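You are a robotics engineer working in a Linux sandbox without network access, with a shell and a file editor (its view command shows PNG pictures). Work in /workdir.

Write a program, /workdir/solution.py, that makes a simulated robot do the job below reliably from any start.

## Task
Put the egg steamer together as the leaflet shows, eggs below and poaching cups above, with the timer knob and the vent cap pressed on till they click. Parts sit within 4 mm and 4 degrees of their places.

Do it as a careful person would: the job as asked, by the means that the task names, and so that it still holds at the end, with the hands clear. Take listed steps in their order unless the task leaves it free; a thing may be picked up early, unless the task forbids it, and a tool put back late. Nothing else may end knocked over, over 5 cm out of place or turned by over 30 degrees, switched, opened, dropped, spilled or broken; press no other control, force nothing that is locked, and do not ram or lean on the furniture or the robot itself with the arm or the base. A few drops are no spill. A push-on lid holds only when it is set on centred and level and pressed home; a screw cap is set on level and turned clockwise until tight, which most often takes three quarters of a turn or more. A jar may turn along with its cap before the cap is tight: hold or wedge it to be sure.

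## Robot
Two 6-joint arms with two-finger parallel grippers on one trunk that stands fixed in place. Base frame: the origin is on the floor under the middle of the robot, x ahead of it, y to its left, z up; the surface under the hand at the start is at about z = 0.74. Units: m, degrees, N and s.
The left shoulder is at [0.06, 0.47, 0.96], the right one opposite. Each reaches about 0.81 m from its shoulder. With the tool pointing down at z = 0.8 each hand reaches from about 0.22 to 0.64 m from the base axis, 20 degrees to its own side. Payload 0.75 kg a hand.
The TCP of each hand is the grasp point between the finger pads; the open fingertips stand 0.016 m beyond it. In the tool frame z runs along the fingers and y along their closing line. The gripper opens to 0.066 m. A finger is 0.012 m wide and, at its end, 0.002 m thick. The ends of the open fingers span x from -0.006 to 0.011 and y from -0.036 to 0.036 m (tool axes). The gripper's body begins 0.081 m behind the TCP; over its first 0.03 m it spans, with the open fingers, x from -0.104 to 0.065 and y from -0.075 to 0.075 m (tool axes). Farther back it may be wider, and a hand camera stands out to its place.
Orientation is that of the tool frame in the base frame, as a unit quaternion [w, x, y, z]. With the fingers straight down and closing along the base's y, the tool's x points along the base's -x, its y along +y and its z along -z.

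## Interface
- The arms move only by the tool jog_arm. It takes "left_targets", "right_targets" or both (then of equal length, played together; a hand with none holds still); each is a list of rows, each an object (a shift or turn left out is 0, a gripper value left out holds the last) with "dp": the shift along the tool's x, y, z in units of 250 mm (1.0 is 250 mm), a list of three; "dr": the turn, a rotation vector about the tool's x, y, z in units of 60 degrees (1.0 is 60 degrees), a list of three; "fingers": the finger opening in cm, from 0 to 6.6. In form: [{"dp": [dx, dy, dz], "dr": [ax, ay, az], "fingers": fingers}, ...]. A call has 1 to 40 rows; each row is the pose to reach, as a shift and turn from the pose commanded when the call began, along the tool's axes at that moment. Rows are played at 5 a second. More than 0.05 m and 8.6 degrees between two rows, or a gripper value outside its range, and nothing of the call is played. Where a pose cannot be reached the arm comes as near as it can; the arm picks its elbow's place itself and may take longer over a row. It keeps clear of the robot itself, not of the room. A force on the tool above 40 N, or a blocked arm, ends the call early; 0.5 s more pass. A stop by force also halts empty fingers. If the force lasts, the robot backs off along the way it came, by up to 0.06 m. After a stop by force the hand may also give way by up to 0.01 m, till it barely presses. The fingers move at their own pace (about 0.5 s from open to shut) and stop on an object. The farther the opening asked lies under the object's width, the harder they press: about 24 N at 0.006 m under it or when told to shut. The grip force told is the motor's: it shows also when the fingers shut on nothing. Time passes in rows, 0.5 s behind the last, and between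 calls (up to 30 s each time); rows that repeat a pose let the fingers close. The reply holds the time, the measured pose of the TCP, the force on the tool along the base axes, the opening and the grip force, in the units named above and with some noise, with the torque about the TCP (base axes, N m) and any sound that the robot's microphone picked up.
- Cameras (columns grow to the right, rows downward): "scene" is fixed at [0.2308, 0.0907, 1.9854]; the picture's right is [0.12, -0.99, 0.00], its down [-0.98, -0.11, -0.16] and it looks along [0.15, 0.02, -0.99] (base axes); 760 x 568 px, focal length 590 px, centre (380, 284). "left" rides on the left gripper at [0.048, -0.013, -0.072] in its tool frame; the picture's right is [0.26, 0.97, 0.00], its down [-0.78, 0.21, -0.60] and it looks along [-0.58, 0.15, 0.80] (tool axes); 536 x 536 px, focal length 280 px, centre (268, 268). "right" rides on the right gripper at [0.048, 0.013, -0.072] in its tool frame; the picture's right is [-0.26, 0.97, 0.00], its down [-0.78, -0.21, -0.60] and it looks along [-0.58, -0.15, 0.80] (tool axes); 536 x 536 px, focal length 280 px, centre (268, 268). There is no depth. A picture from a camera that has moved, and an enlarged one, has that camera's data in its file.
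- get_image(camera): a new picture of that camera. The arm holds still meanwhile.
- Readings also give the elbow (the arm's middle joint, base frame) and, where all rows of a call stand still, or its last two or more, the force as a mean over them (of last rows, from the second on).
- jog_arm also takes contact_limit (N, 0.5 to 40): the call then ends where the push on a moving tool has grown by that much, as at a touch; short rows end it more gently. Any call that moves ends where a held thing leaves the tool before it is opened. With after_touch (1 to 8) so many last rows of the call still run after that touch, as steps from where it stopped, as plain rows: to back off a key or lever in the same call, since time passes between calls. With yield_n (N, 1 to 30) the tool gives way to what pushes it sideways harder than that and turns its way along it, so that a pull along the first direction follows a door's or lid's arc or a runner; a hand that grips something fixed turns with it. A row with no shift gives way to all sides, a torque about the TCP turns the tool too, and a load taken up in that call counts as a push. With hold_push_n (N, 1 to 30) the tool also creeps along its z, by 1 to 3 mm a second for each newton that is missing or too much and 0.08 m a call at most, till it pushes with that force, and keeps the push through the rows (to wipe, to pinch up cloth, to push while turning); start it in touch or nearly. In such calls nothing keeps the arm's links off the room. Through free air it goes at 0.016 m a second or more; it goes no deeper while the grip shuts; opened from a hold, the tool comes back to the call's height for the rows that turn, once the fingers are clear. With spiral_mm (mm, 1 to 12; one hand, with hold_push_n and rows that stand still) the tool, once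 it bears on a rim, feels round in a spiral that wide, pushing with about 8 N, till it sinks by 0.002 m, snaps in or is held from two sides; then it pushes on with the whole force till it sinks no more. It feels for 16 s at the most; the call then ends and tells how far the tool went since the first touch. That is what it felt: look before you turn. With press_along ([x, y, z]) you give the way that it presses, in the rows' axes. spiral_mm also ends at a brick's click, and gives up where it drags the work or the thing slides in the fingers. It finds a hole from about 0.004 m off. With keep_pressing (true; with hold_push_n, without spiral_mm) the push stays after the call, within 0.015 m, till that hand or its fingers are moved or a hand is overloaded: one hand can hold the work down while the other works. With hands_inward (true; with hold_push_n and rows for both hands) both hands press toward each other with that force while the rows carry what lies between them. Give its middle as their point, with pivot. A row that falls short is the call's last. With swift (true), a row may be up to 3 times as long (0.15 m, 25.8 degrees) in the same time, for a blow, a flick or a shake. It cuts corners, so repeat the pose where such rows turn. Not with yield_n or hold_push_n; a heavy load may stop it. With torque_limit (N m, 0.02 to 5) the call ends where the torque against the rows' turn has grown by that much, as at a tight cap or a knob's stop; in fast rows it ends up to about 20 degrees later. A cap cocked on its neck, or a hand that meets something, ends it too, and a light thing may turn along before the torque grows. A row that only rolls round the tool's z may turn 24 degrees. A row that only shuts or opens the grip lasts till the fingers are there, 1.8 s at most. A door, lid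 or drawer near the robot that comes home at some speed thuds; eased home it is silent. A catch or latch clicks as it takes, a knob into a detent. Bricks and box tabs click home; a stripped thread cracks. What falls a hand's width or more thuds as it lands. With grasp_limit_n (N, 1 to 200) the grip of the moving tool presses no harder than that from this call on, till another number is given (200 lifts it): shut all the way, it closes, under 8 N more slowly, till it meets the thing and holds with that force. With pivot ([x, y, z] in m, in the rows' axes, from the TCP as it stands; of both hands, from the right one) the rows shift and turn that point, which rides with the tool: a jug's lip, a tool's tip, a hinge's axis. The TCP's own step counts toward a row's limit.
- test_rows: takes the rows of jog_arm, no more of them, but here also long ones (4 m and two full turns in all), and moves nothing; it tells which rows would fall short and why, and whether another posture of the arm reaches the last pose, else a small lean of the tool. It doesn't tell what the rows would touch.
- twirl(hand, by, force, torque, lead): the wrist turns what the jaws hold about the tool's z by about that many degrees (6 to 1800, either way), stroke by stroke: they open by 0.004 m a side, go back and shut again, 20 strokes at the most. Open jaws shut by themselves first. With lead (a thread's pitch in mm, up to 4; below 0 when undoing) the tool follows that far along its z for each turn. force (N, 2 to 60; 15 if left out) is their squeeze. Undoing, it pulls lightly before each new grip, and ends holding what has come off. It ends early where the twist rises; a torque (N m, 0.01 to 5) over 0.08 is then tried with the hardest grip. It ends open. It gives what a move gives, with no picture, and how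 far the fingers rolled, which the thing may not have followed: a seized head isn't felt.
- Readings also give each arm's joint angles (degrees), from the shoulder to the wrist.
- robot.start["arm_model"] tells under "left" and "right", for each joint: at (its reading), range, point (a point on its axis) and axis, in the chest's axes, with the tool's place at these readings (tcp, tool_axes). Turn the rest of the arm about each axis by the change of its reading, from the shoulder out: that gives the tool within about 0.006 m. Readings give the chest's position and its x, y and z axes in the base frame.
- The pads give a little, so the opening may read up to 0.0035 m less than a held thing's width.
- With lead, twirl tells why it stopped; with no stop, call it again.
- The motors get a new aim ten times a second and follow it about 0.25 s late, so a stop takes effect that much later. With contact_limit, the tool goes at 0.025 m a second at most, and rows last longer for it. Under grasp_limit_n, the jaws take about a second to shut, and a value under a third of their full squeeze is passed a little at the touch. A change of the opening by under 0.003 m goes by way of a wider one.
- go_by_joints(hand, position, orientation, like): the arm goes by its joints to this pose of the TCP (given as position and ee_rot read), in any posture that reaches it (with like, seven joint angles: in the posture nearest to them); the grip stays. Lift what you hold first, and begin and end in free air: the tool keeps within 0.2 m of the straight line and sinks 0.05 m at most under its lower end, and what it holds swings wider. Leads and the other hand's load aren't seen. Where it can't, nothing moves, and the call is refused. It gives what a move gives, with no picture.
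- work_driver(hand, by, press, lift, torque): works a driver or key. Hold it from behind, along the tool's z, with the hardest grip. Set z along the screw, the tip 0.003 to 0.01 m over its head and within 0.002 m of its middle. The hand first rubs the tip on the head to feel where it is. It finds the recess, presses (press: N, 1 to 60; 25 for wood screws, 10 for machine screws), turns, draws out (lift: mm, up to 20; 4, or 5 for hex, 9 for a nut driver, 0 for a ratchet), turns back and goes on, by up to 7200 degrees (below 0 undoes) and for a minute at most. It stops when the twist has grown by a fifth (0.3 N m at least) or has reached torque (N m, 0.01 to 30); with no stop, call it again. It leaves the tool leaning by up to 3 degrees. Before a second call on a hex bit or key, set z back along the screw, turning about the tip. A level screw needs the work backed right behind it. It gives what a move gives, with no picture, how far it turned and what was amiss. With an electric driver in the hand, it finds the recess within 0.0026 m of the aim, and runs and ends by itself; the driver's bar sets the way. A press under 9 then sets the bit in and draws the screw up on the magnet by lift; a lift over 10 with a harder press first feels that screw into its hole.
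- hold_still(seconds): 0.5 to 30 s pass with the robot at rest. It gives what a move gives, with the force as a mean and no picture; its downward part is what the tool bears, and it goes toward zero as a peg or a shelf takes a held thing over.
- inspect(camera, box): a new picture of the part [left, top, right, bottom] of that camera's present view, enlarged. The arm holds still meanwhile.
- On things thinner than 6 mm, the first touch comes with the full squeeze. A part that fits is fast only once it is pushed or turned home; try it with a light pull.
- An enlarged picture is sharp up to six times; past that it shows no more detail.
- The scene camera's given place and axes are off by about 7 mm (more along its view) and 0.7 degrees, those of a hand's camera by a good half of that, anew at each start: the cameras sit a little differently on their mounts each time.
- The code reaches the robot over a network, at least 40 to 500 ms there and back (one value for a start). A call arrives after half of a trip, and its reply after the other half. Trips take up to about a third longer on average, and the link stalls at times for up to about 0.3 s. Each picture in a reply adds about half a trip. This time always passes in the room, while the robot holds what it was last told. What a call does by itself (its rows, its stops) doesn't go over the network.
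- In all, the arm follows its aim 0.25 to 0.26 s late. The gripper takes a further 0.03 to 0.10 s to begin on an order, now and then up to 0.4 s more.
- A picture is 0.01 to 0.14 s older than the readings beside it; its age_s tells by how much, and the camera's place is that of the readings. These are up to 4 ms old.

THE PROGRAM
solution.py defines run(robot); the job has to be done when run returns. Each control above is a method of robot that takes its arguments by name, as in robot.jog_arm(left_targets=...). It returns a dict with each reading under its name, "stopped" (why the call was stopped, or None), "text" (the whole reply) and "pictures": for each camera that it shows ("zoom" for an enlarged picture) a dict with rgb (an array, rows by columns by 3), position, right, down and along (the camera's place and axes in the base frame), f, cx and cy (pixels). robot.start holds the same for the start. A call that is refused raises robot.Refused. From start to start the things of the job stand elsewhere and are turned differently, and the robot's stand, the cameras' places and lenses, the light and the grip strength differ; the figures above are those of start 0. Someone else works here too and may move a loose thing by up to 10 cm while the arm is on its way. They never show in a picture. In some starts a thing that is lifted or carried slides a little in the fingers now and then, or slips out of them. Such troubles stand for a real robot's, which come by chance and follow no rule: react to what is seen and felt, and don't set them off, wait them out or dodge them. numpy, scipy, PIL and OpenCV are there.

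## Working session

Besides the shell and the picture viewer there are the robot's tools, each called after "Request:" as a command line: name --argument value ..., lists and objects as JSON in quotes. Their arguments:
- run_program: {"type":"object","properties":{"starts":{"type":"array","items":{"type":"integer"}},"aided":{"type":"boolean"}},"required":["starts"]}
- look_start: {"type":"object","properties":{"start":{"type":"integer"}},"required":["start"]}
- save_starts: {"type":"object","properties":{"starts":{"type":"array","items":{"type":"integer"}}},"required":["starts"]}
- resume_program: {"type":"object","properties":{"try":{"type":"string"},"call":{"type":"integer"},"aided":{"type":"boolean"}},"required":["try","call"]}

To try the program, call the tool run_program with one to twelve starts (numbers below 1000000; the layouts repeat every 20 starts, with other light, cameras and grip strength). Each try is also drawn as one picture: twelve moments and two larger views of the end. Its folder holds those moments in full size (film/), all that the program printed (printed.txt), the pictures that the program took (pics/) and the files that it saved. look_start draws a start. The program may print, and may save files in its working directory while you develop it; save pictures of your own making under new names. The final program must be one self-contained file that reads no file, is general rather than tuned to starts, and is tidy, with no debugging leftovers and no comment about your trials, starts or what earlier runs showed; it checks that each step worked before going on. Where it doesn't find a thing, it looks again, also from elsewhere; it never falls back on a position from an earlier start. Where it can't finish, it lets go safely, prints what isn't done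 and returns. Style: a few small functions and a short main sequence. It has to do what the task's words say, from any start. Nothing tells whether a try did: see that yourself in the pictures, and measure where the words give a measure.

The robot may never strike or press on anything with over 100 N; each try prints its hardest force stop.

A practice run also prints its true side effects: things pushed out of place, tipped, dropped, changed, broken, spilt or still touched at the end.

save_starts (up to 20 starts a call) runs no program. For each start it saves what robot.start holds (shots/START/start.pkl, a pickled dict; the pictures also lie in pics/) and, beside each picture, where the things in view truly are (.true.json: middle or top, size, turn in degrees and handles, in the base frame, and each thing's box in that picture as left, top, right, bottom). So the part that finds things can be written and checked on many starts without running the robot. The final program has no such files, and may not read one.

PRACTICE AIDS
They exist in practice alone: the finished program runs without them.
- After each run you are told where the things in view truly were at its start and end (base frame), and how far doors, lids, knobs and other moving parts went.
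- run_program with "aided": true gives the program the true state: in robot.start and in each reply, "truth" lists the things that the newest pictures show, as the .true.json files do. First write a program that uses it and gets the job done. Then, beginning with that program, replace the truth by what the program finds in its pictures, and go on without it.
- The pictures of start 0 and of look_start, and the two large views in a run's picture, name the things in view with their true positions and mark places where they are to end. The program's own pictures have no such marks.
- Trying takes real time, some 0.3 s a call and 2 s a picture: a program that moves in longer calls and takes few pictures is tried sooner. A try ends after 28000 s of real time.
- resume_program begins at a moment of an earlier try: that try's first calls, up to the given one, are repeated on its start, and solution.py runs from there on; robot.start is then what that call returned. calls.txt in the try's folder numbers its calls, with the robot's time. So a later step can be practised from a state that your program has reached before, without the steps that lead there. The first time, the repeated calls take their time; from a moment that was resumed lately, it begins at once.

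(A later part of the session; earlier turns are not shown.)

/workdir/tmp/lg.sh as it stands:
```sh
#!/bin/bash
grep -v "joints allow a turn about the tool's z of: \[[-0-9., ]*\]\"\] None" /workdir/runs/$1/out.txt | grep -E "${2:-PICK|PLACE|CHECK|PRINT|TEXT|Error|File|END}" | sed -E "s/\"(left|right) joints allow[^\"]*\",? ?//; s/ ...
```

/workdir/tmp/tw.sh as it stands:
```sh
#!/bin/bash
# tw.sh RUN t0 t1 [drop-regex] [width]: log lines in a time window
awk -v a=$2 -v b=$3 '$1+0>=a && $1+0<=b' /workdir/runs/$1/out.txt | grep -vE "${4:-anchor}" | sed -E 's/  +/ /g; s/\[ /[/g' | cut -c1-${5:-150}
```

Request:
run_program --starts '[60,64,65,67,68,69,74,78,61,70,73,76]' --aided true

```text
start 60: the program ran to its end; ended at 5020 s after 2396 calls; force stops 0; side effects: none; picture: runs/024_start60/film.png
truly, at the start (base frame, m): steamer base middle [0.621, 0.115, 0.772], turned -94.0 degrees; egg rack middle [0.356, 0.384, 0.781], turned -88.0 degrees; brown egg middle [0.474, 0.18, 0.767], turned -81.0 degrees; brown egg middle [0.422, 0.189, 0.781], turned -90.0 degrees; brown egg middle [0.507, 0.098, 0.76], turned 64.0 degrees; brown egg middle [0.559, -0.09, 0.76], turned 134.0 degrees; brown egg middle [0.481, -0.13, 0.76], turned 13.0 degrees; steam ring middle [0.606, 0.51, 0.78], turned 96.0 degrees; poaching tier middle [0.394, -0.291, 0.778], turned -84.0 degrees; poaching cup middle [0.339, 0.269, 0.765], turned -2.0 degrees; poaching cup middle [0.354, 0.177, 0.765], turned -90.0 degrees; poaching cup middle [0.354, 0.099, 0.765], turned -90.0 degrees; poaching cup middle [0.304, 0.028, 0.76], turned 140.0 degrees; domed lid middle [0.618, -0.376, 0.796], turned -102.0 degrees; water beaker middle [0.505, -0.038, 0.758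], turned -70.0 degrees; vent cap middle [0.586, -0.129, 0.748], turned 77.0 degrees
truly, at the end (base frame, m): steamer base middle [0.621, 0.115, 0.772], turned -94.0 degrees; egg rack middle [0.622, 0.152, 0.811], turned -166.0 degrees; brown egg middle [0.635, 0.104, 0.814], turned -71.0 degrees; brown egg middle [0.58, 0.125, 0.814], turned 172.0 degrees; brown egg middle [0.672, 0.148, 0.814], turned -8.0 degrees; brown egg middle [0.584, 0.184, 0.815], turned -13.0 degrees; brown egg middle [0.641, 0.198, 0.814], turned -107.0 degrees; steam ring middle [0.623, 0.15, 0.828], turned 110.0 degrees; poaching tier middle [0.623, 0.15, 0.879], turned -5.0 degrees; poaching cup middle [0.574, 0.153, 0.877], turned -62.0 degrees; poaching cup middle [0.628, 0.2, 0.877], turned -140.0 degrees; poaching cup middle [0.673, 0.145, 0.877], turned -132.0 degrees; poaching cup middle [0.619, 0.099, 0.877], turned -27.0 degrees; domed lid middle [0.623, 0.15, 0.908], turned -26.0 degrees; water beaker middle [0.647, 0.02, 0.792], turned 154.0 degrees; vent cap middle [0.623, 0.15, 0.955], turned 14.0 degrees
The steamer is assembled.

start 64: the program ran to its end; ended at 1450 s after 785 calls; force stops 0; side effects: none; picture: runs/024_start64/film.png
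truly, at the start (base frame, m): steamer base middle [0.573, -0.056, 0.772], turned -88.0 degrees; egg rack middle [0.375, 0.385, 0.781], turned 23.0 degrees; brown egg middle [0.37, 0.226, 0.778], turned -13.0 degrees; brown egg middle [0.579, 0.181, 0.768], turned -88.0 degrees; brown egg middle [0.642, 0.157, 0.76], turned 24.0 degrees; brown egg middle [0.422, -0.043, 0.781], turned -90.0 degrees; brown egg middle [0.422, -0.109, 0.781], turned -90.0 degrees; steam ring middle [0.599, 0.393, 0.78], turned 77.0 degrees; poaching tier middle [0.4, -0.448, 0.778], turned -162.0 degrees; poaching cup middle [0.306, 0.057, 0.761], turned -7.0 degrees; poaching cup middle [0.473, 0.201, 0.76], turned 88.0 degrees; poaching cup middle [0.478, -0.236, 0.755], turned -137.0 degrees; poaching cup middle [0.354, -0.079, 0.765], turned -90.0 degrees; domed lid middle [0.613, -0.38, 0.796], turned -90.0 degrees; water beaker middle [0.348, -0.167, 0.78], turned 143.0 degrees; vent cap middle [0.584, -0.236, 0.748], turned -170.0 degrees
truly, at the end (base frame, m): steamer base middle [0.573, -0.056, 0.772], turned -88.0 degrees; egg rack middle [0.572, -0.019, 0.811], turned -159.0 degrees; brown egg middle [0.589, -0.066, 0.814], turned -38.0 degrees; brown egg middle [0.585, 0.029, 0.814], turned -56.0 degrees; brown egg middle [0.533, -0.05, 0.815], turned -43.0 degrees; brown egg middle [0.621, -0.016, 0.815], turned -49.0 degrees; brown egg middle [0.53, 0.008, 0.815], turned 177.0 degrees; steam ring middle [0.572, -0.021, 0.828], turned -31.0 degrees; poaching tier middle [0.572, -0.02, 0.879], turned 92.0 degrees; poaching cup middle [0.622, -0.018, 0.877], turned -149.0 degrees; poaching cup middle [0.571, 0.029, 0.877], turned 152.0 degrees; poaching cup middle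 [0.522, -0.022, 0.877], turned -81.0 degrees; poaching cup middle [0.574, -0.07, 0.877], turned 165.0 degrees; domed lid middle [0.571, -0.021, 0.908], turned -132.0 degrees; water beaker middle [0.61, -0.147, 0.792], turned 74.0 degrees; vent cap middle [0.571, -0.021, 0.955], turned 165.0 degrees
The steamer is assembled.

start 65: the program ran to its end; ended at 1378 s after 687 calls; force stops 0; side effects: none; picture: runs/024_start65/film.png
truly, at the start (base frame, m): steamer base middle [0.58, 0.045, 0.772], turned -90.0 degrees; egg rack middle [0.395, 0.437, 0.781], turned 5.0 degrees; brown egg middle [0.46, 0.293, 0.761], turned 73.0 degrees; brown egg middle [0.642, 0.255, 0.76], turned -100.0 degrees; brown egg middle [0.405, 0.125, 0.781], turned -89.0 degrees; brown egg middle [0.627, -0.155, 0.76], turned -159.0 degrees; brown egg middle [0.408, -0.007, 0.781], turned -89.0 degrees; steam ring middle [0.613, 0.42, 0.78], turned -90.0 degrees; poaching tier middle [0.417, -0.28, 0.778], turned -90.0 degrees; poaching cup middle [0.36, 0.309, 0.764], turned 41.0 degrees; poaching cup middle [0.336, 0.178, 0.765], turned -89.0 degrees; poaching cup middle [0.338, 0.1, 0.765], turned -89.0 degrees; poaching cup middle [0.32, 0.014, 0.765], turned 34.0 degrees; domed lid middle [0.613, -0.28, 0.796], turned -90.0 degrees; water beaker middle [0.311, -0.056, 0.78], turned 10.0 degrees; vent cap middle [0.518, -0.137, 0.748], turned -48.0 degrees
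truly, at the end (base frame, m): steamer base middle [0.58, 0.045, 0.772], turned -90.0 degrees; egg rack middle [0.581, 0.08, 0.811], turned -90.0 degrees; brown egg middle [0.596, 0.128, 0.814], turned 167.0 degrees; brown egg middle [0.54, 0.05, 0.815], turned 60.0 degrees; brown egg middle [0.63, 0.079, 0.815], turned -170.0 degrees; brown egg middle [0.54, 0.109, 0.814], turned -59.0 degrees; brown egg middle [0.596, 0.032, 0.815], turned -168.0 degrees; steam ring middle [0.579, 0.08, 0.828], turned -74.0 degrees; poaching tier middle [0.579, 0.08, 0.879], turned -180.0 degrees; poaching cup middle [0.58, 0.131, 0.877], turned 87.0 degrees; poaching cup middle [0.529, 0.08, 0.877], turned -124.0 degrees; poaching cup middle [0.58, 0.031, 0.877], turned -61.0 degrees; poaching cup middle [0.629, 0.08, 0.877], turned -20.0 degrees; domed lid middle [0.578, 0.082, 0.908], turned 10.0 degrees; water beaker middle [0.615, -0.047, 0.792], turned -124.0 degrees; vent cap middle [0.578, 0.082, 0.955], turned -66.0 degrees
The steamer is assembled.

start 67: the program ran to its end; ended at 2287 s after 1017 calls; force stops 0; side effects: none; picture: runs/024_start67/film.png
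truly, at the start (base frame, m): steamer base middle [0.58, -0.055, 0.772], turned -90.0 degrees; egg rack middle [0.392, 0.418, 0.778], turned -4.0 degrees; brown egg middle [0.555, 0.121, 0.76], turned -77.0 degrees; brown egg middle [0.408, -0.2, 0.77], turned 77.0 degrees; brown egg middle [0.453, 0.266, 0.778], turned 38.0 degrees; brown egg middle [0.422, -0.043, 0.781], turned -90.0 degrees; brown egg middle [0.624, -0.277, 0.761], turned 10.0 degrees; steam ring middle [0.613, 0.32, 0.78], turned -90.0 degrees; poaching tier middle [0.424, -0.42, 0.778], turned -95.0 degrees; poaching cup middle [0.49, 0.151, 0.755], turned 159.0 degrees; poaching cup middle [0.323, 0.246, 0.765], turned 108.0 degrees; poaching cup middle [0.344, 0.145, 0.765], turned -119.0 degrees; poaching cup middle [0.351, 0.012, 0.765], turned -11.0 degrees; domed lid middle [0.64, -0.474, 0.795], turned 175.0 degrees; water beaker middle [0.383, -0.245, 0.78], turned -102.0 degrees; vent cap middle [0.499, -0.225, 0.748], turned -42.0 degrees
truly, at the end (base frame, m): steamer base middle [0.58, -0.055, 0.772], turned -90.0 degrees; egg rack middle [0.58, -0.021, 0.811], turned -163.0 degrees; brown egg middle [0.54, 0.009, 0.814], turned -15.0 degrees; brown egg middle [0.595, -0.069, 0.815], turned 26.0 degrees; brown egg middle [0.629, -0.022, 0.814], turned 21.0 degrees; brown egg middle [0.596, 0.027, 0.815], turned -11.0 degrees; brown egg middle [0.539, -0.049, 0.815], turned 150.0 degrees; steam ring middle [0.58, -0.02, 0.828], turned -55.0 degrees; poaching tier middle [0.578, -0.02, 0.879], turned -180.0 degrees; poaching cup middle [0.529, -0.02, 0.877], turned -102.0 degrees; poaching cup middle [0.578, 0.03, 0.877], turned -99.0 degrees; poaching cup middle [0.578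, -0.07, 0.877], turned -146.0 degrees; poaching cup middle [0.628, -0.021, 0.877], turned -128.0 degrees; domed lid middle [0.578, -0.021, 0.908], turned -77.0 degrees; water beaker middle [0.615, -0.148, 0.792], turned 177.0 degrees; vent cap middle [0.578, -0.021, 0.955], turned -90.0 degrees
The steamer is assembled.

start 68: the program ran to its end; ended at 1558 s after 807 calls; force stops 0; side effects: none; picture: runs/024_start68/film.png
truly, at the start (base frame, m): steamer base middle [0.58, 0.045, 0.772], turned -90.0 degrees; egg rack middle [0.389, 0.504, 0.778], turned 156.0 degrees; brown egg middle [0.481, 0.3, 0.76], turned 161.0 degrees; brown egg middle [0.422, 0.189, 0.781], turned -90.0 degrees; brown egg middle [0.422, 0.123, 0.781], turned -90.0 degrees; brown egg middle [0.649, 0.28, 0.76], turned 25.0 degrees; brown egg middle [0.352, -0.212, 0.778], turned -71.0 degrees; steam ring middle [0.595, 0.428, 0.78], turned 175.0 degrees; poaching tier middle [0.359, -0.352, 0.778], turned -86.0 degrees; poaching cup middle [0.37, 0.302, 0.765], turned -153.0 degrees; poaching cup middle [0.354, 0.177, 0.765], turned -90.0 degrees; poaching cup middle [0.354, 0.099, 0.765], turned -90.0 degrees; poaching cup middle [0.309, 0.033, 0.761], turned 168.0 degrees; domed lid middle [0.556, -0.31, 0.796], turned 2.0 degrees; water beaker middle [0.53, -0.14, 0.77], turned -133.0 degrees; vent cap middle [0.309, -0.066, 0.753], turned 152.0 degrees
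truly, at the end (base frame, m): steamer base middle [0.58, 0.045, 0.772], turned -90.0 degrees; egg rack middle [0.581, 0.08, 0.811], turned 54.0 degrees; brown egg middle [0.541, 0.051, 0.814], turned 23.0 degrees; brown egg middle [0.631, 0.08, 0.815], turned 170.0 degrees; brown egg middle [0.596, 0.033, 0.815], turned -82.0 degrees; brown egg middle [0.54, 0.11, 0.815], turned 2.0 degrees; brown egg middle [0.596, 0.128, 0.815], turned 17.0 degrees; steam ring middle [0.579, 0.079, 0.828], turned -166.0 degrees; poaching tier middle [0.58, 0.08, 0.879], turned 89.0 degrees; poaching cup middle [0.53, 0.08, 0.877], turned 71.0 degrees; poaching cup middle [0.58, 0.129, 0.877], turned -137.0 degrees; poaching cup middle [0.579, 0.031, 0.877], turned -64.0 degrees; poaching cup middle [0.629, 0.079, 0.877], turned -29.0 degrees; domed lid middle [0.58, 0.082, 0.908], turned -53.0 degrees; water beaker middle [0.615, -0.047, 0.792], turned 164.0 degrees; vent cap middle [0.58, 0.082, 0.955], turned -88.0 degrees
The steamer is assembled.

start 69: the program ran to its end; ended at 1501 s after 680 calls; force stops 0; side effects: none; picture: runs/024_start69/film.png
truly, at the start (base frame, m): steamer base middle [0.58, -0.055, 0.772], turned -90.0 degrees; egg rack middle [0.385, 0.312, 0.781], turned 65.0 degrees; brown egg middle [0.643, 0.194, 0.76], turned -158.0 degrees; brown egg middle [0.416, 0.077, 0.781], turned -88.0 degrees; brown egg middle [0.419, 0.011, 0.781], turned -88.0 degrees; brown egg middle [0.638, 0.139, 0.76], turned -161.0 degrees; brown egg middle [0.562, 0.181, 0.768], turned -169.0 degrees; steam ring middle [0.613, 0.32, 0.78], turned -90.0 degrees; poaching tier middle [0.419, -0.406, 0.778], turned -91.0 degrees; poaching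 cup middle [0.325, 0.068, 0.765], turned 92.0 degrees; poaching cup middle [0.526, 0.114, 0.755], turned 92.0 degrees; poaching cup middle [0.434, -0.22, 0.765], turned -17.0 degrees; poaching cup middle [0.355, -0.094, 0.765], turned -88.0 degrees; domed lid middle [0.63, -0.426, 0.796], turned 99.0 degrees; water beaker middle [0.318, 0.145, 0.78], turned 160.0 degrees; vent cap middle [0.607, -0.225, 0.748], turned -106.0 degrees
truly, at the end (base frame, m): steamer base middle [0.58, -0.055, 0.772], turned -90.0 degrees; egg rack middle [0.582, -0.022, 0.811], turned -90.0 degrees; brown egg middle [0.541, -0.051, 0.814], turned -4.0 degrees; brown egg middle [0.597, -0.069, 0.815], turned -106.0 degrees; brown egg middle [0.631, -0.022, 0.815], turned -70.0 degrees; brown egg middle [0.541, 0.008, 0.814], turned 157.0 degrees; brown egg middle [0.597, 0.026, 0.815], turned 119.0 degrees; steam ring middle [0.579, -0.021, 0.828], turned 178.0 degrees; poaching tier middle [0.579, -0.019, 0.879], turned 91.0 degrees; poaching cup middle [0.58, -0.07, 0.877], turned 74.0 degrees; poaching cup middle [0.529, -0.021, 0.877], turned 145.0 degrees; poaching cup middle [0.629, -0.019, 0.877], turned 91.0 degrees; poaching cup middle [0.579, 0.031, 0.877], turned -82.0 degrees; domed lid middle [0.578, -0.019, 0.908], turned -154.0 degrees; water beaker middle [0.614, -0.148, 0.792], turned 123.0 degrees; vent cap middle [0.578, -0.019, 0.955], turned -161.0 degrees
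The steamer is assembled.

start 74: the program ran to its end; ended at 3420 s after 1575 calls; force stops 0; side effects: none; picture: runs/024_start74/film.png
truly, at the start (base frame, m): steamer base middle [0.594, -0.096, 0.772], turned 77.0 degrees; egg rack middle [0.406, 0.313, 0.781], turned -171.0 degrees; brown egg middle [0.587, 0.248, 0.778], turned -47.0 degrees; brown egg middle [0.412, 0.099, 0.781], turned -88.0 degrees; brown egg middle [0.414, 0.033, 0.781], turned -88.0 degrees; brown egg middle [0.417, -0.033, 0.781], turned -88.0 degrees; brown egg middle [0.624, 0.13, 0.768], turned -34.0 degrees; steam ring middle [0.608, 0.394, 0.78], turned 11.0 degrees; poaching tier middle [0.428, -0.376, 0.778], turned -89.0 degrees; poaching cup middle [0.341, 0.162, 0.765], turned -88.0 degrees; poaching cup middle [0.344, 0.084, 0.765], turned -88.0 degrees; poaching cup middle [0.304, -0.002, 0.762], turned 14.0 degrees; poaching cup middle [0.334, -0.117, 0.765], turned -83.0 degrees; domed lid middle [0.624, -0.373, 0.796], turned -89.0 degrees; water beaker middle [0.511, 0.154, 0.77], turned -112.0 degrees; vent cap middle [0.398, -0.22, 0.758], turned -58.0 degrees
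truly, at the end (base frame, m): steamer base middle [0.594, -0.096, 0.772], turned 77.0 degrees; egg rack middle [0.586, -0.129, 0.811], turned 77.0 degrees; brown egg middle [0.56, -0.172, 0.814], turned -81.0 degrees; brown egg middle [0.537, -0.118, 0.815], turned 116.0 degrees; brown egg middle [0.619, -0.167, 0.814], turned -27.0 degrees; steam ring middle [0.586, -0.131, 0.828], turned -78.0 degrees; poaching tier middle [0.586, -0.132, 0.879], turned -13.0 degrees; poaching cup middle [0.575, -0.18, 0.877], turned -110.0 degrees; poaching cup middle [0.598, -0.083, 0.877], turned -84.0 degrees; poaching cup middle [0.635, -0.142, 0.877], turned -162.0 degrees; poaching cup middle [0.537, -0.12, 0.877], turned -105.0 degrees; domed lid middle [0.586, -0.131, 0.908], turned -65.0 degrees; water beaker middle [0.582, 0.001, 0.792], turned 154.0 degrees; vent cap middle [0.586, -0.131, 0.955], turned 1.0 degrees; timer knob middle [0.644, -0.013, 0.785], turned -33.0 degrees; right parts board middle [0.526, -0.374, 0.745], turned -89.0 degrees
The steamer is assembled.

start 78: the program ran to its end; ended at 2050 s after 862 calls; force stops 0; side effects: none; picture: runs/024_start78/film.png
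truly, at the start (base frame, m): steamer base middle [0.58, 0.045, 0.772], turned -90.0 degrees; egg rack middle [0.403, 0.454, 0.781], turned 56.0 degrees; brown egg middle [0.548, 0.33, 0.778], turned 98.0 degrees; brown egg middle [0.682, 0.289, 0.76], turned 39.0 degrees; brown egg middle [0.61, 0.258, 0.768], turned 174.0 degrees; brown egg middle [0.492, -0.086, 0.76], turned -19.0 degrees; brown egg middle [0.487, 0.206, 0.76], turned -174.0 degrees; steam ring middle [0.625, 0.483, 0.78], turned -168.0 degrees; poaching tier middle [0.417, -0.28, 0.778], turned -90.0 degrees; poaching cup middle [0.31, 0.283, 0.762], turned 99.0 degrees; poaching cup middle [0.354, 0.177, 0.765], turned -90.0 degrees; poaching cup middle [0.344, -0.13, 0.765], turned 128.0 degrees; poaching cup middle [0.335, 0.027, 0.765], turned 92.0 degrees; domed lid middle [0.613, -0.28, 0.796], turned -90.0 degrees; water beaker middle [0.301, 0.103, 0.77], turned 56.0 degrees; vent cap middle [0.625, -0.154, 0.748], turned 54.0 degrees
truly, at the end (base frame, m): steamer base middle [0.58, 0.045, 0.772], turned -90.0 degrees; egg rack middle [0.582, 0.08, 0.811], turned -18.0 degrees; brown egg middle [0.597, 0.033, 0.815], turned 7.0 degrees; brown egg middle [0.541, 0.051, 0.815], turned -75.0 degrees; brown egg middle [0.632, 0.08, 0.814], turned 139.0 degrees; brown egg middle [0.541, 0.11, 0.814], turned -83.0 degrees; brown egg middle [0.597, 0.127, 0.815], turned 89.0 degrees; steam ring middle [0.579, 0.079, 0.828], turned -174.0 degrees; poaching tier middle [0.579, 0.079, 0.879], turned -180.0 degrees; poaching cup middle [0.629, 0.078, 0.877], turned -89.0 degrees; poaching cup middle [0.53, 0.079, 0.877], turned -116.0 degrees; poaching cup middle [0.579, 0.029, 0.877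], turned 2.0 degrees; poaching cup middle [0.579, 0.129, 0.877], turned 101.0 degrees; domed lid middle [0.581, 0.082, 0.908], turned -135.0 degrees; water beaker middle [0.615, -0.047, 0.792], turned -16.0 degrees; vent cap middle [0.581, 0.082, 0.955], turned 97.0 degrees
The steamer is assembled.

start 61: the program ran to its end; ended at 2245 s after 974 calls; force stops 0; side effects: none; picture: runs/024_start61/film.png
truly, at the start (base frame, m): steamer base middle [0.581, 0.042, 0.772], turned -90.0 degrees; egg rack middle [0.37, 0.467, 0.779], turned -112.0 degrees; brown egg middle [0.611, 0.286, 0.76], turned 44.0 degrees; brown egg middle [0.422, 0.189, 0.781], turned -90.0 degrees; brown egg middle [0.325, 0.18, 0.778], turned -41.0 degrees; brown egg middle [0.519, 0.207, 0.76], turned -85.0 degrees; brown egg middle [0.449, -0.077, 0.778], turned 105.0 degrees; steam ring middle [0.602, 0.43, 0.78], turned -8.0 degrees; poaching tier middle [0.417, -0.28, 0.778], turned -90.0 degrees; poaching cup middle [0.29, 0.261, 0.761], turned 106.0 degrees; poaching cup middle [0.532, 0.289, 0.755], turned 151.0 degrees; poaching cup middle [0.354, 0.099, 0.765], turned -90.0 degrees; poaching cup middle [0.354, 0.021, 0.765], turned -90.0 degrees; domed lid middle [0.613, -0.28, 0.796], turned -90.0 degrees; water beaker middle [0.354, -0.052, 0.78], turned -90.0 degrees; vent cap middle [0.387, -0.144, 0.758], turned 157.0 degrees
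truly, at the end (base frame, m): steamer base middle [0.581, 0.042, 0.772], turned -90.0 degrees; egg rack middle [0.58, 0.08, 0.811], turned 54.0 degrees; brown egg middle [0.539, 0.109, 0.815], turned 145.0 degrees; brown egg middle [0.595, 0.127, 0.815], turned 54.0 degrees; brown egg middle [0.596, 0.033, 0.815], turned 62.0 degrees; brown egg middle [0.63, 0.08, 0.814], turned -13.0 degrees; brown egg middle [0.54, 0.05, 0.814], turned -157.0 degrees; steam ring middle [0.581, 0.078, 0.828], turned -97.0 degrees; poaching tier middle [0.583, 0.079, 0.879], turned -180.0 degrees; poaching cup middle [0.532, 0.08, 0.877], turned 12.0 degrees; poaching cup middle [0.633, 0.079, 0.877], turned -119.0 degrees; poaching cup middle [0.584, 0.128, 0.877], turned -90.0 degrees; poaching cup middle [0.583, 0.029, 0.877], turned -35.0 degrees; domed lid middle [0.583, 0.081, 0.908], turned -127.0 degrees; water beaker middle [0.615, -0.049, 0.792], turned 149.0 degrees; vent cap middle [0.583, 0.081, 0.955], turned 121.0 degrees
The steamer is assembled.

start 70: the program ran to its end; ended at 1342 s after 705 calls; force stops 0; side effects: none; picture: runs/024_start70/film.png
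truly, at the start (base frame, m): steamer base middle [0.513, -0.008, 0.772], turned -90.0 degrees; egg rack middle [0.341, 0.357, 0.781], turned 20.0 degrees; brown egg middle [0.56, 0.17, 0.768], turned -156.0 degrees; brown egg middle [0.425, 0.162, 0.765], turned -40.0 degrees; brown egg middle [0.659, 0.039, 0.768], turned 174.0 degrees; brown egg middle [0.372, 0.007, 0.781], turned -90.0 degrees; brown egg middle [0.314, -0.219, 0.77], turned 16.0 degrees; steam ring middle [0.58, 0.311, 0.78], turned 6.0 degrees; poaching tier middle [0.367, -0.33, 0.778], turned -90.0 degrees; poaching cup middle [0.304, 0.205, 0.765], turned -90.0 degrees; poaching cup middle [0.304, 0.127, 0.765], turned -90.0 degrees; poaching cup middle [0.278, 0.034, 0.765], turned 112.0 degrees; poaching cup middle [0.261, -0.046, 0.762], turned -61.0 degrees; domed lid middle [0.563, -0.33, 0.796], turned -90.0 degrees; water beaker middle [0.376, -0.12, 0.78], turned 175.0 degrees; vent cap middle [0.521, -0.212, 0.748], turned 7.0 degrees
truly, at the end (base frame, m): steamer base middle [0.51, -0.041, 0.772], turned -79.0 degrees; egg rack middle [0.501, -0.005, 0.811], turned -80.0 degrees; brown egg middle [0.508, 0.045, 0.814], turned 149.0 degrees; brown egg middle [0.466, -0.041, 0.815], turned -176.0 degrees; brown egg middle [0.551, 0.004, 0.814], turned -139.0 degrees; brown egg middle [0.456, 0.018, 0.815], turned -71.0 degrees; brown egg middle [0.525, -0.049, 0.815], turned 163.0 degrees; steam ring middle [0.502, -0.005, 0.828], turned 22.0 degrees; poaching tier middle [0.503, -0.006, 0.879], turned -169.0 degrees; poaching cup middle [0.454, -0.017, 0.877], turned -169.0 degrees; poaching cup middle [0.493, 0.043, 0.877], turned -106.0 degrees; poaching cup middle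 [0.513, -0.055, 0.877], turned 51.0 degrees; poaching cup middle [0.552, 0.004, 0.877], turned 153.0 degrees; domed lid middle [0.502, -0.006, 0.908], turned -88.0 degrees; water beaker middle [0.56, -0.125, 0.792], turned 167.0 degrees; vent cap middle [0.502, -0.006, 0.955], turned -47.0 degrees
The steamer is assembled.

start 73: the program ran to its end; ended at 2034 s after 1132 calls; force stops 0; side effects: es lid on the floor; picture: runs/024_start73/film.png
truly, at the start (base frame, m): steamer base middle [0.58, 0.095, 0.772], turned -90.0 degrees; egg rack middle [0.398, 0.552, 0.781], turned -18.0 degrees; brown egg middle [0.691, 0.333, 0.768], turned -7.0 degrees; brown egg middle [0.397, 0.417, 0.778], turned -136.0 degrees; brown egg middle [0.606, 0.268, 0.768], turned 31.0 degrees; brown egg middle [0.407, 0.116, 0.781], turned -91.0 degrees; brown egg middle [0.399, -0.067, 0.778], turned -165.0 degrees; steam ring middle [0.611, 0.54, 0.78], turned -111.0 degrees; poaching tier middle [0.389, -0.283, 0.778], turned 3.0 degrees; poaching cup middle [0.282, 0.342, 0.761], turned -108.0 degrees; poaching cup middle [0.516, 0.295, 0.755], turned 76.0 degrees; poaching cup middle [0.34, 0.16, 0.765], turned -91.0 degrees; poaching cup middle [0.338, 0.082, 0.765], turned -91.0 degrees; domed lid middle [0.62, -0.23, 0.796], turned -90.0 degrees; water beaker middle [0.494, -0.133, 0.78], turned 89.0 degrees; vent cap middle [0.353, -0.154, 0.758], turned -50.0 degrees
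truly, at the end (base frame, m): steamer base middle [0.58, 0.094, 0.772], turned -90.0 degrees; egg rack middle [0.581, 0.13, 0.811], turned -91.0 degrees; brown egg middle [0.63, 0.129, 0.814], turned -5.0 degrees; brown egg middle [0.54, 0.101, 0.814], turned -167.0 degrees; brown egg middle [0.595, 0.082, 0.814], turned 40.0 degrees; brown egg middle [0.541, 0.159, 0.815], turned -27.0 degrees; steam ring middle [0.58, 0.13, 0.828], turned -115.0 degrees; poaching tier middle [0.58, 0.13, 0.879], turned 0.0 degrees; poaching cup middle [0.53, 0.13, 0.877], turned -145.0 degrees; poaching cup middle [0.631, 0.13, 0.877], turned 164.0 degrees; poaching cup middle [0.581, 0.18, 0.877], turned -82.0 degrees; poaching cup middle [0.58, 0.08, 0.877], turned 43.0 degrees; water beaker middle [0.613, 0.002, 0.792], turned 170.0 degrees; vent cap middle [0.346, -0.144, 0.758], turned -45.0 degrees; timer knob middle [0.55, 0.002, 0.784], turned -78.0 degrees; teal t-shirt middle [0.489, -0.659, 0.773], its own corners (two of the hem, then the upper outer ends) [[0.534, -0.653, 0.743], [0.493, -0.647, 0.741], [0.442, -0.587, 0.741], [0.508, -0.761, 0.741]], the middle of its top edge [0.435, -0.673, 0.747], 21% lying open
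Not done: lid, cap.

start 76: the program ran to its end; ended at 1639 s after 794 calls; force stops 0; side effects: none; picture: runs/024_start76/film.png
truly, at the start (base frame, m): steamer base middle [0.58, -0.055, 0.772], turned -90.0 degrees; egg rack middle [0.386, 0.365, 0.781], turned 75.0 degrees; brown egg middle [0.655, 0.202, 0.76], turned 125.0 degrees; brown egg middle [0.513, 0.149, 0.76], turned 53.0 degrees; brown egg middle [0.486, -0.234, 0.767], turned -101.0 degrees; brown egg middle [0.426, -0.055, 0.781], turned -88.0 degrees; brown egg middle [0.428, -0.121, 0.781], turned -88.0 degrees; steam ring middle [0.614, 0.403, 0.78], turned 104.0 degrees; poaching tier middle [0.415, -0.41, 0.778], turned -88.0 degrees; poaching cup middle [0.402, 0.211, 0.761], turned 152.0 degrees; poaching cup middle [0.474, 0.107, 0.755], turned 0.0 degrees; poaching cup middle [0.329, -0.012, 0.765], turned 109.0 degrees; poaching cup middle [0.308, 0.081, 0.761], turned -168.0 degrees; domed lid middle [0.628, -0.332, 0.796], turned 94.0 degrees; water beaker middle [0.362, -0.167, 0.78], turned -88.0 degrees; vent cap middle [0.422, 0.075, 0.758], turned -78.0 degrees
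truly, at the end (base frame, m): steamer base middle [0.58, -0.055, 0.772], turned -90.0 degrees; egg rack middle [0.578, -0.02, 0.811], turned -91.0 degrees; brown egg middle [0.537, -0.049, 0.815], turned 107.0 degrees; brown egg middle [0.538, 0.01, 0.814], turned -87.0 degrees; brown egg middle [0.628, -0.021, 0.815], turned 160.0 degrees; brown egg middle [0.593, -0.068, 0.814], turned 48.0 degrees; steam ring middle [0.58, -0.02, 0.828], turned 7.0 degrees; poaching tier middle [0.579, -0.02, 0.879], turned 180.0 degrees; poaching cup middle [0.579, 0.029, 0.877], turned -155.0 degrees; poaching cup middle [0.529, -0.021, 0.877], turned -52.0 degrees; poaching cup middle [0.579, -0.07, 0.877], turned 38.0 degrees; poaching cup middle [0.629, -0.021, 0.877], turned 49.0 degrees; domed lid middle [0.578, -0.021, 0.908], turned 59.0 degrees; water beaker middle [0.615, -0.148, 0.792], turned -149.0 degrees; vent cap middle [0.578, -0.021, 0.955], turned -133.0 degrees; timer knob middle [0.55, -0.148, 0.784], turned 133.0 degrees
The steamer is assembled.
```

```bash
cd /workdir; for s in 60 61 64 65 67 68 69 70 73 74 76 78; do echo "== $s"; tmp/lg.sh 024_start$s 'PRINT|SLIDE|Trace' 150; tmp/lg.sh 024_start$s 'TRUE egg' 150 | awk '{printf "%s ", $(NF-2)}'; echo; done
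```

```text
== 60
 430.6 PRINT Setback: the beaker is not where it was
1183.7 PRINT Setback: the arm did not get where it was sent
2122.1 SLIDE rack [2.2 -0.2 0. ] 4.8 by [-2.1 0.2] call 1035
2203.3 PRINT Setback: the hand does not settle
3055.2 PRINT Setback: the arm did not get where it was sent
4086.1 SLIDE rack [1. 2. 0.] 5.2 by [-1. -2.] call 1906
4982.3 PRINT Setback: a pose is out of reach
5017.9 PRINT The steamer is assembled.
1 1 0 1 1 
== 61
2082.8 SLIDE lid [-3. -0.4 0. ] -0.0 by [4.2 1.1] call 906
2240.4 PRINT The steamer is assembled.
2 1 1 2 1 
== 64
1448.6 PRINT The steamer is assembled.
1 0 0 1 0 
== 65
1375.8 PRINT The steamer is assembled.
1 1 2 1 1 
== 67
 352.1 PRINT Setback: a pose is out of reach
 654.4 PRINT Setback: the egg does not line up
2283.3 PRINT The steamer is assembled.
1 0 2 1 2 
== 68
1437.7 SLIDE lid [-2.8 -0.9 0. ] 0.0 by [4. 1.9] call 740
1555.2 PRINT The steamer is assembled.
1 0 0 2 1 
== 69
 316.4 PRINT Setback: a pose is out of reach
 481.9 PRINT Setback: a pose is out of reach
1369.1 SLIDE lid [-1.9 -1.3 0. ] 0.0 by [3.2 2.7] call 619
1497.0 PRINT The steamer is assembled.
1 1 0 1 0 
== 70
 417.9 SLIDE base [0. 0. 0.] 0.0 by [-10.7 -29.8] call 239
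 785.1 PRINT Setback: a pose is out of reach
1339.6 PRINT The steamer is assembled.
1 2 1 2 1 
== 73
1474.9 PRINT Setback: a pose is out of reach
1678.5 PRINT Setback: stopped in row 10 (left hand): the held thing left the tool; the commanded pose is now the measured one
1727.8 PRINT Setback: stopped in row 10 (left hand): the held thing left the tool; the commanded pose is now the measured one
1816.4 PRINT Setback: the lid is not to be seen
1919.4 PRINT Setback: the lid is not to be seen
2020.3 PRINT Setback: the lid is not to be seen
2033.0 PRINT Not done: lid, cap.
1 
== 74
1007.2 PRINT Setback: a pose is out of reach
1994.2 SLIDE rack [-1.7 -0.2 0. ] -2.0 by [1.8 0.2] call 906
3378.4 PRINT Setback: a pose is out of reach
3417.1 PRINT The steamer is assembled.
1 1 1 1 
== 76
1636.3 PRINT The steamer is assembled.
0 0 1 0 1 
== 78
 557.5 PRINT Setback: the fingers missed the rack
 700.1 PRINT Setback: the hand does not settle
1822.8 SLIDE lid [-1.8 -1.2 0. ] -0.0 by [2.9 2.3] call 770
1995.3 PRINT Setback: a pose is out of reach
2044.8 PRINT The steamer is assembled.
2 1 1 5 2 
```

View /workdir/runs/024_start73/film.png

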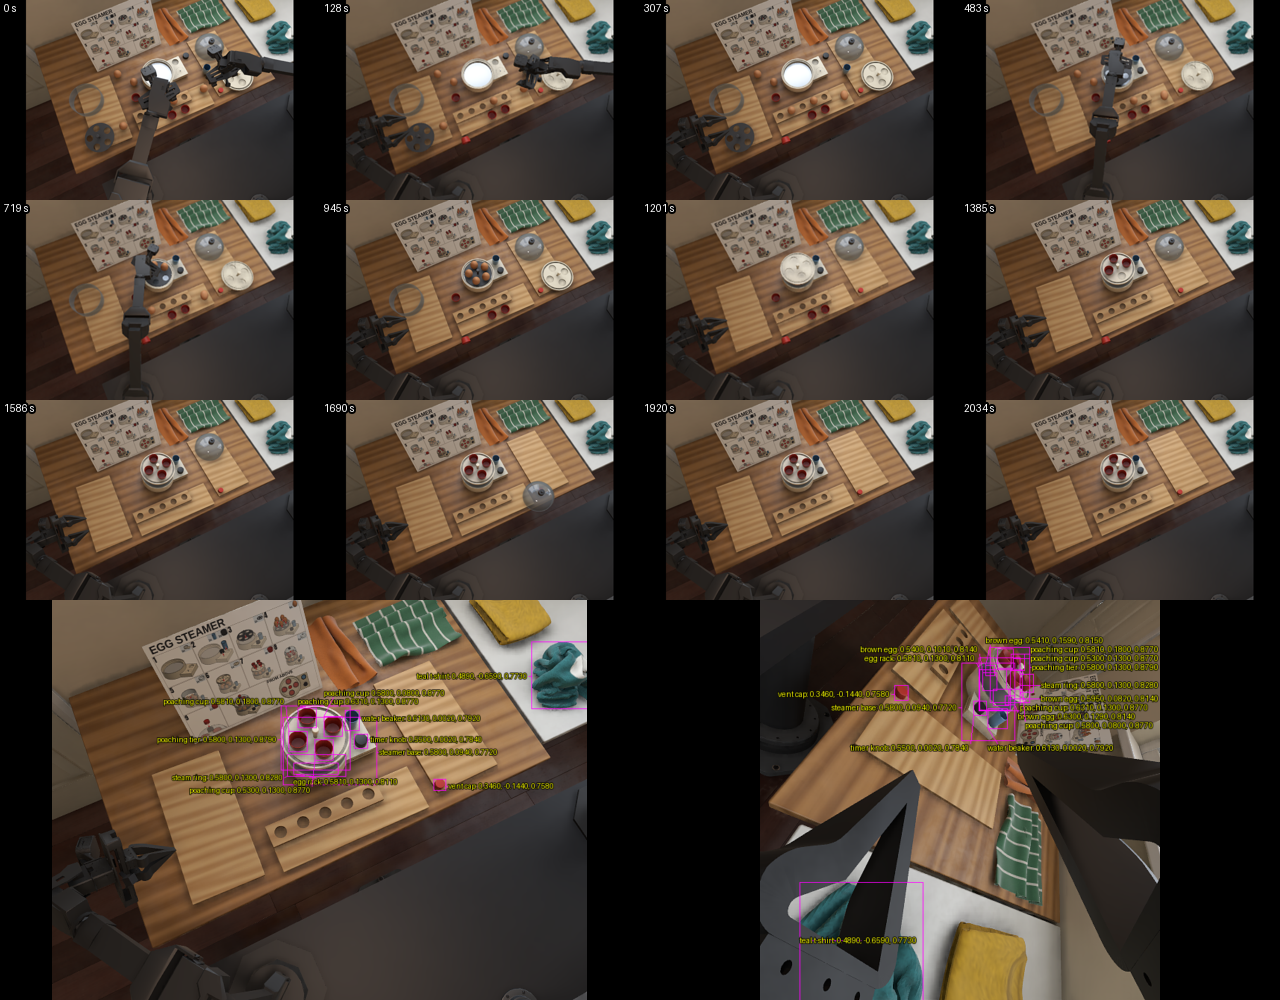

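```bash
cd /workdir
tmp/tw.sh 024_start73 1570 1735 'zzz' 200; ls -la --time-style=full-iso runs/024_start*/out.txt | awk '{print $7,$9}'; for s in 60 61 64 65 67 68 69 70 73 74 76 78; do tmp/lg.sh 024_start$s 'END' 100; done
```

```text
1570.2 land 2 miss [0.1 -0.1 -0.7] q [-36. 47. 47. 0. 80. 1.]
1570.2 anchor base [0. 0.1 -0. ] tier [-0.2 0.4 -179.9] drift [0.1 -0.1 0.1] [-0. 0.1 -0. ] [-0.1 0.1 0.1]
1570.2 refit cup True 0.51 [49. 0. 54.] moved [-0.2 0.2 1.8 0.3 -0.4 -0. ] err [0. -0.4 0.1] tilt 0.3/1 [356, 357, 358] d123
1570.2 aim miss [-0.3 0.1 11.1] [0.3 -0.1 -0. ]
1574.7 sunk [-0.3 0.1 0.7] F [0.3, -0.9, 2.8]
1575.9 sunk [-0.2 0.6 0.7] F [0.6, -1.4, 4.3]
1575.9 down [-0.2 0.6 -0.1] [0.2 -0.1 0. ]
1577.1 grip 59 ->59.0 0.2
1586.0 anchor base [-0. -0.2 -0. ] tier [-0.3 0.4 -179.8] drift [0.1 0. 0. ] [-0.4 0.1 -0.4] [0. 0. 0.1]
1586.0 refit cup True 0.49 [49. 51. 47.] moved [0.1 0. -0. 0. -0.2 -0. ] err [0.3 -0.3 0.6] tilt 0.7/0 [360, 361, 362] d124
1586.0 misfit [-0. 0.4 0.7] tilt 0.6
1586.0 refit cup True 0.50 [53. 54. 37.] moved [-0. -0. -0. 0.1 -0. -0. ] err [-0.6 -0.4 0.5] tilt 1.1/0 [360, 361, 362] d125
1586.0 misfit [-0. 0. 0.5] tilt 1.1
1586.0 refit cup True 0.53 [56. 56. 49.] moved [-0. -0.3 -0. -0.1 0.8 0. ] err [0.2 -0.1 0.8] tilt 0.7/0 [360, 361, 362] d126
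1586.0 misfit [0.3 0.4 0.8] tilt 0.7
1586.0 refit cup True 0.47 [42. 52. 51.] moved [-0.1 0. -0.1 -0. 0.3 -0. ] err [0.2 -0.5 0.7] tilt 0.6/0 [360, 361, 362] d127
1586.0 misfit [-0.4 -0.6 0.7] tilt 0.6
1586.0 CHECK cup True [0.7 1.1 0.8 1.1]
1586.0 STEP cup tier [0.5 0.3] 0.2 rack [0.6 -0.4] -1.2 ring [-0.2 0.9] 0.0 pics 362
1586.0 PICK lid right [612. -235. 795.] tilt 0 lean 12 call 754 cpu 353
1598.0 refit lid True 0.43 [43.] moved [0.1 -0.5 -0.3 -0. -0.1 -0. ] [364] d128
1601.7 land 1 miss [0. -0.7 0.7] q [23. 51. 50. 0. 66. 6.]
1603.1 sunk [0.7 -0.4 0.6] F [0.3, -0.4, 1.5]
1604.5 grip 0 ->30.7 32.9
1606.5 PLACE lid rest [339. -152. 750.] tilt 0 lean 12 call 760
1612.6 refit lid True 0.51 [46. 55. 51.] moved [1. -0.9 -0.1 -0. 0. 0. ] err [0.8 -0.7 -0.4] tilt 0.5/1 [365, 366, 367] d129
1612.6 aim miss [-0.1 -2.8 17.4] [-0.5 0.2 0. ]
1619.2 land 2 miss [0.1 -0.6 -0.5] q [49. 19. 110. -0. 39. 5.]
1619.2 refit lid True 0.48 [45. 55. 47.] moved [-0. -0. 0. 0. -0. 0.] err [0.9 -0.9 -0.3] tilt 0.3/0 [368, 369, 370] d130
1619.2 aim miss [0.2 -0.9 5.5] [-0.3 0.1 0. ]
1622.7 sunk [-0.2 -0.3 -0.7] F [-0.5, 0.5, 0.2]
1623.9 sunk [0. 0.1 0.4] F [0.5, 0.3, 0.1]
1623.9 down [0. 0.1 -0.4] [-0.3 0. 0. ]
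1625.4 grip 50 ->49.9 0.2
1634.8 identify lid [338.9 -151.5 794.8] 0.53 [53. 53. 52.] err [0.6 -0.9 0. ] tilt 0.1/0 [372, 373, 374] d131
1634.8 identify cap [345.3 -158.8 758.2] 0.17 [12. 29. 12.] err [0.3 -0.2 -0.1] tilt 2.6/0 [375, 376, 377] d132
1634.8 identify cap [643.1 7.2 777.1] 0.11 [3. 0. 16.] err [297.6 166.6 18.8] tilt 49.7/0 [378, 379, 380] d133
1634.8 identify cap [626. 44. 753.9] 0.00 [0. 0. 0.] err [280.5 203.3 -4.2] tilt 90.0/0 [381, 382, 383] d134
1634.8 identify cap [788.6 102.4 764.3] 0.19 [21. 14. 24.] err [442.9 262.2 6.2] tilt 91.9/0 [384, 385, 386] d135
1634.8 identify cap [398.6 44.7 757.2] 0.32 [35. 48. 12.] err [53.1 203.4 -1. ] tilt 11.2/0 [387, 388, 389] d136
1634.8 PICK lid left [339. -151. 795.] tilt 0 lean 28 call 794 cpu 368
1663.6 refit lid True 0.50 [50.] moved [0.5 -0.7 -0.1 -0.5 -0.5 -0. ] [390] d137
1669.5 land 2 miss [-0.8 -0.4 0.8] q [-65. 58. 42. 1. 52. -2.]
1671.4 sunk [-0.2 -0.1 -0.5] F [0.0, -1.5, 1.3]
1673.3 grip 0 ->30.9 32.9
1675.4 PLACE lid seat [573. 125. 862.] tilt 0 lean 28 call 801
1678.5 TEXT 802 jog_arm ['stopped in row 10 (left hand): the held thing left the tool; the commanded pose is now the measured one'] stopped in row 10 (left hand): the held thing left the tool; the com
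1678.5 PRINT Setback: stopped in row 10 (left hand): the held thing left the tool; the commanded pose is now the measured one
1678.5 withdraw from [323. -121.6 1009.6] F [-2.7, 7.4, -1.8]
1690.0 identify lid [319.9 -126.6 794.8] 0.54 [53. 57. 52.] err [0.6 -1.1 -0. ] tilt 0.1/0 [392, 393, 394] d138
1690.0 identify cap [609.4 -56.7 819.8] 0.15 [0. 0. 21.] err [263.9 102.6 61.8] tilt 87.6/0 [395, 396, 397] d139
1690.0 identify cap [626. 44. 753.9] 0.00 [0. 0. 0.] err [280.5 203.3 -4.2] tilt 90.0/0 [398, 399, 400] d140
1690.0 identify cap [788.4 102. 763.6] 0.23 [23. 0. 22.] err [442.6 261.7 5.6] tilt 92.5/0 [401, 402, 403] d141
1690.0 identify cap [398.5 44.7 757. ] 0.33 [40. 48. 11.] err [52.9 203.4 -1.2] tilt 11.7/0 [404, 405, 406] d142
1690.0 PICK lid left [320. -127. 795.] tilt 0 lean 28 call 822 cpu 378
1714.0 refit lid True 0.50 [50.] moved [0.3 -0.5 -0.6 -0.7 -0.2 0. ] [407] d143
1719.9 land 2 miss [1. 0.3 -0. ] q [-60. 54. 50. -21. 55. 48.]
1721.3 sunk [1.2 0.7 -0.6] F [-0.6, -2.0, 2.7]
1722.7 grip 0 ->30.9 33.1
1724.8 PLACE lid seat [573. 125. 862.] tilt 0 lean 28 call 829
1727.8 TEXT 830 jog_arm ['heard: thud, thud', 'stopped in row 10 (left hand): the held thing left the tool; the commanded pose is now the measured one'] stopped in row 10 (left hand): the held thing l
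1727.8 PRINT Setback: stopped in row 10 (left hand): the held thing left the tool; the commanded pose is now the measured one
1727.8 withdraw from [312.8 -98.8 1030.5] F [1.1, -0.4, 2.2]
04:25:56.044557529 runs/024_start60/out.txt
02:46:27.200339373 runs/024_start61/out.txt
02:26:19.640295237 runs/024_start64/out.txt
02:22:32.296286928 runs/024_start65/out.txt
02:50:00.984347186 runs/024_start67/out.txt
02:28:06.252299134 runs/024_start68/out.txt
02:24:56.624292203 runs/024_start69/out.txt
02:22:22.852286583 runs/024_start70/out.txt
02:43:45.956333479 runs/024_start73/out.txt
03:29:41.000246584 runs/024_start74/out.txt
02:30:58.364305424 runs/024_start76/out.txt
02:41:28.448328454 runs/024_start78/out.txt
5017.9 END cpu 1448.001474858
2240.4 END cpu 423.816516646
1448.6 END cpu 333.540274993
1375.8 END cpu 291.90521846
2283.3 END cpu 477.551119735
1555.2 END cpu 325.035532266
1497.0 END cpu 294.864806559
1339.6 END cpu 356.864903956
2033.0 END cpu 458.03443687
3417.1 END cpu 879.892982725
1636.3 END cpu 384.187474047
2044.8 END cpu 367.083138676
```

```bash
cd /workdir; tmp/lg.sh 024_start60 'PICK|PLACE|CHECK|STEP|SLIDE|PRINT' 110 | sed 's/call.*//' | awk '$1>600 && $1<4500' | grep -v PLACE | cut -c1-90
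```

```text
 665.5 CHECK egg True [2.3]
 665.5 PICK egg left [418. 187. 782.] tilt 0 lean 48 
 743.9 CHECK egg False [3.5 5.1]
 743.9 PICK egg left [630. 96. 814.] tilt 3 lean 54 
 823.4 CHECK egg False [4.3 0.3]
 823.4 PICK egg left [669. 140. 815.] tilt 2 lean 29 
 888.1 CHECK egg False [5.9 18.2]
 888.1 PICK egg left [633. 95. 814.] tilt 11 lean 30 
 965.2 PICK egg left [671. 141. 814.] tilt 3 lean 36 
1042.5 CHECK egg False [13.2]
1042.5 PICK egg left [671. 144. 813.] tilt 8 lean 55 
1110.9 CHECK egg True [3.8]
1110.9 PICK egg left [415. -11. 780.] tilt 6 lean 22 
1183.7 PRINT Setback: the arm did not get where it was sent
1193.0 CHECK egg False [3.1 8.3]
1193.0 PICK egg left [636. 96. 814.] tilt 5 lean 29 
1264.4 CHECK egg False [7.9]
1264.4 PICK egg left [671. 145. 814.] tilt 4 lean 41 
1362.8 CHECK egg False [7.3]
1362.8 PICK egg left [671. 145. 814.] tilt 4 lean 35 
1443.2 PICK egg left [416. 55. 780.] tilt 6 lean 24 
1519.8 CHECK egg True [1.3]
1519.8 PICK egg left [420. 253. 780.] tilt 3 lean 25 
1593.4 CHECK egg True [2. 2.]
1593.4 PICK egg left [501. 95. 762.] tilt 89 lean 19 
1653.4 CHECK egg True [1. 1.5]
1653.4 PICK egg left [420. 253. 778.] tilt 95 lean 47 
1720.3 CHECK egg True [1.8 0.5 2.4]
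1720.3 PICK egg right [472. -133. 762.] tilt 89 lean 38 
1775.3 CHECK egg True [1.9 0.5 2.3]
1775.3 PICK egg left [414. -12. 780.] tilt 7 lean 8 
1839.8 CHECK egg True [0.8 0.4 2. 1.3]
1839.8 PICK egg right [551. -94. 762.] tilt 88 lean 38 
1895.8 CHECK egg True [1.3 0.5 2. 1.2]
1895.8 PICK egg left [416. -11. 781.] tilt 0 lean 6 
1965.3 CHECK egg False [1.9 0.5 2.1 0.4 12.4]
1965.3 PICK egg left [581. 175. 814.] tilt 7 lean 16 
2052.9 CHECK egg False [1.8 0.6 2.1 0.2 11.6]
2052.9 PICK egg left [581. 173. 814.] tilt 7 lean 8 
2122.1 CHECK egg True [2.1 0.4 1.9 0.2 3.6]
2122.1 SLIDE rack [2.2 -0.2 0. ] 4.8 by [-2.1 0.2] 
2154.8 CHECK egg False [8.4 2.4 1.5 6.7 9. ]
2154.8 PICK egg left [670. 141. 815.] tilt 5 lean 27 
2203.3 PRINT Setback: the hand does not settle
2212.9 CHECK egg True [2.2 1.4]
2212.9 PICK egg left [670. 141. 815.] tilt 5 lean 30 
2295.1 CHECK egg True [1.3 1.4]
2295.1 PICK egg left [582. 178. 814.] tilt 5 lean 35 
2385.4 CHECK egg False [3.4 4. 5.1]
2385.4 PICK egg left [670. 142. 815.] tilt 3 lean 30 
2472.6 CHECK egg True [2.6]
2472.6 PICK egg left [580. 117. 814.] tilt 4 lean 26 
2543.1 CHECK egg False [16. 0.9]
2543.1 PICK egg left [634. 94. 814.] tilt 21 lean 27 
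2618.1 CHECK egg True [2.5]
2618.1 PICK egg left [419. 253. 781.] tilt 2 lean 50 
2714.8 CHECK egg False [1.2 12.3]
2714.8 PICK egg left [631. 97. 814.] tilt 7 lean 55 
2793.7 CHECK egg True [0.9 1.5]
2793.7 PICK egg left [638. 189. 815.] tilt 10 lean 22 
2869.1 CHECK egg True [3.7 1.2 1.5]
2869.1 PICK egg left [416. 123. 780.] tilt 14 lean 1 
2934.5 CHECK egg False [3.6 5.5 1.5 2.3]
2934.5 PICK egg left [578. 119. 814.] tilt 3 lean 12 
2994.5 CHECK egg False [17.1 32.4 4.3 15.6]
2994.5 PICK egg left [670. 143. 815.] tilt 1 lean 28 
3055.2 PRINT Setback: the arm did not get where it was sent
3088.3 PICK egg left [419. 253. 781.] tilt 1 lean 26 
3183.2 CHECK egg True [3.9]
3183.2 PICK egg left [633. 98. 814.] tilt 9 lean 26 
3244.5 CHECK egg False [5.5]
3244.5 PICK egg left [671. 143. 814.] tilt 3 lean 29 
3327.3 PICK egg left [637. 191. 814.] tilt 10 lean 23 
3408.8 CHECK egg False [12.]
3408.8 PICK egg left [669. 145. 814.] tilt 7 lean 39 
3503.8 CHECK egg False [15.3]
3503.8 PICK egg left [669. 146. 814.] tilt 9 lean 43 
3588.6 PICK egg left [416. 253. 780.] tilt 12 lean 21 
3679.9 CHECK egg True [0.5]
3679.9 PICK egg left [415. -10. 781.] tilt 4 lean 31 
3754.8 CHECK egg True [0.8 2.1]
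3754.8 PICK egg left [415. 56. 781.] tilt 3 lean 21 
3815.5 CHECK egg True [0.9 0.9 1.4]
3815.5 PICK egg left [576. 118. 813.] tilt 19 lean 40 
3887.8 CHECK egg True [0.9 0.4 1. 1.5]
3887.8 PICK egg left [416. 122. 780.] tilt 6 lean 1 
3949.3 CHECK egg False [1.5 1.1 1.2 2.1 7. ]
3949.3 PICK egg left [579. 175. 815.] tilt 4 lean 13 
4023.1 CHECK egg False [1.6 2.1 1.3 2. 5.4]
4023.1 PICK egg left [581. 175. 814.] tilt 3 lean 24 
4086.1 CHECK egg True [0.8 1.9 1.8 1.5 1.7]
4086.1 SLIDE rack [1. 2. 0.] 5.2 by [-1. -2.] 
4124.5 CHECK egg False [1.6 3.3 1.4 3.5 5.1]
4124.5 PICK egg left [582. 180. 815.] tilt 3 lean 8 
4189.5 CHECK egg False [0.7 1.5 1. 3. 4.8]
4189.5 PICK egg left [581. 180. 814.] tilt 3 lean 12 
4274.8 CHECK egg False [1.3 2.5 0.8 3.4 5.1]
4274.8 PICK egg left [582. 179. 814.] tilt 3 lean 29 
4344.0 CHECK egg True [1.6 3.1 0.9 2.3 1.4]
4344.0 STEP egg rack [-1.4 1.4] 0.7 pics 943
4344.0 PICK ring left [607. 505. 781.] tilt 0 lean 4 
4401.6 CHECK ring True [0.2]
4401.6 STEP ring rack [-1.4 1.3] 0.7 ring [-0. -0.1] -0.0 pics 958
4401.6 PICK tier right [383. -293. 768.] tilt 0 lean 4 
4450.7 PICK tier left [348. -164. 768.] tilt 0 lean 32 
```

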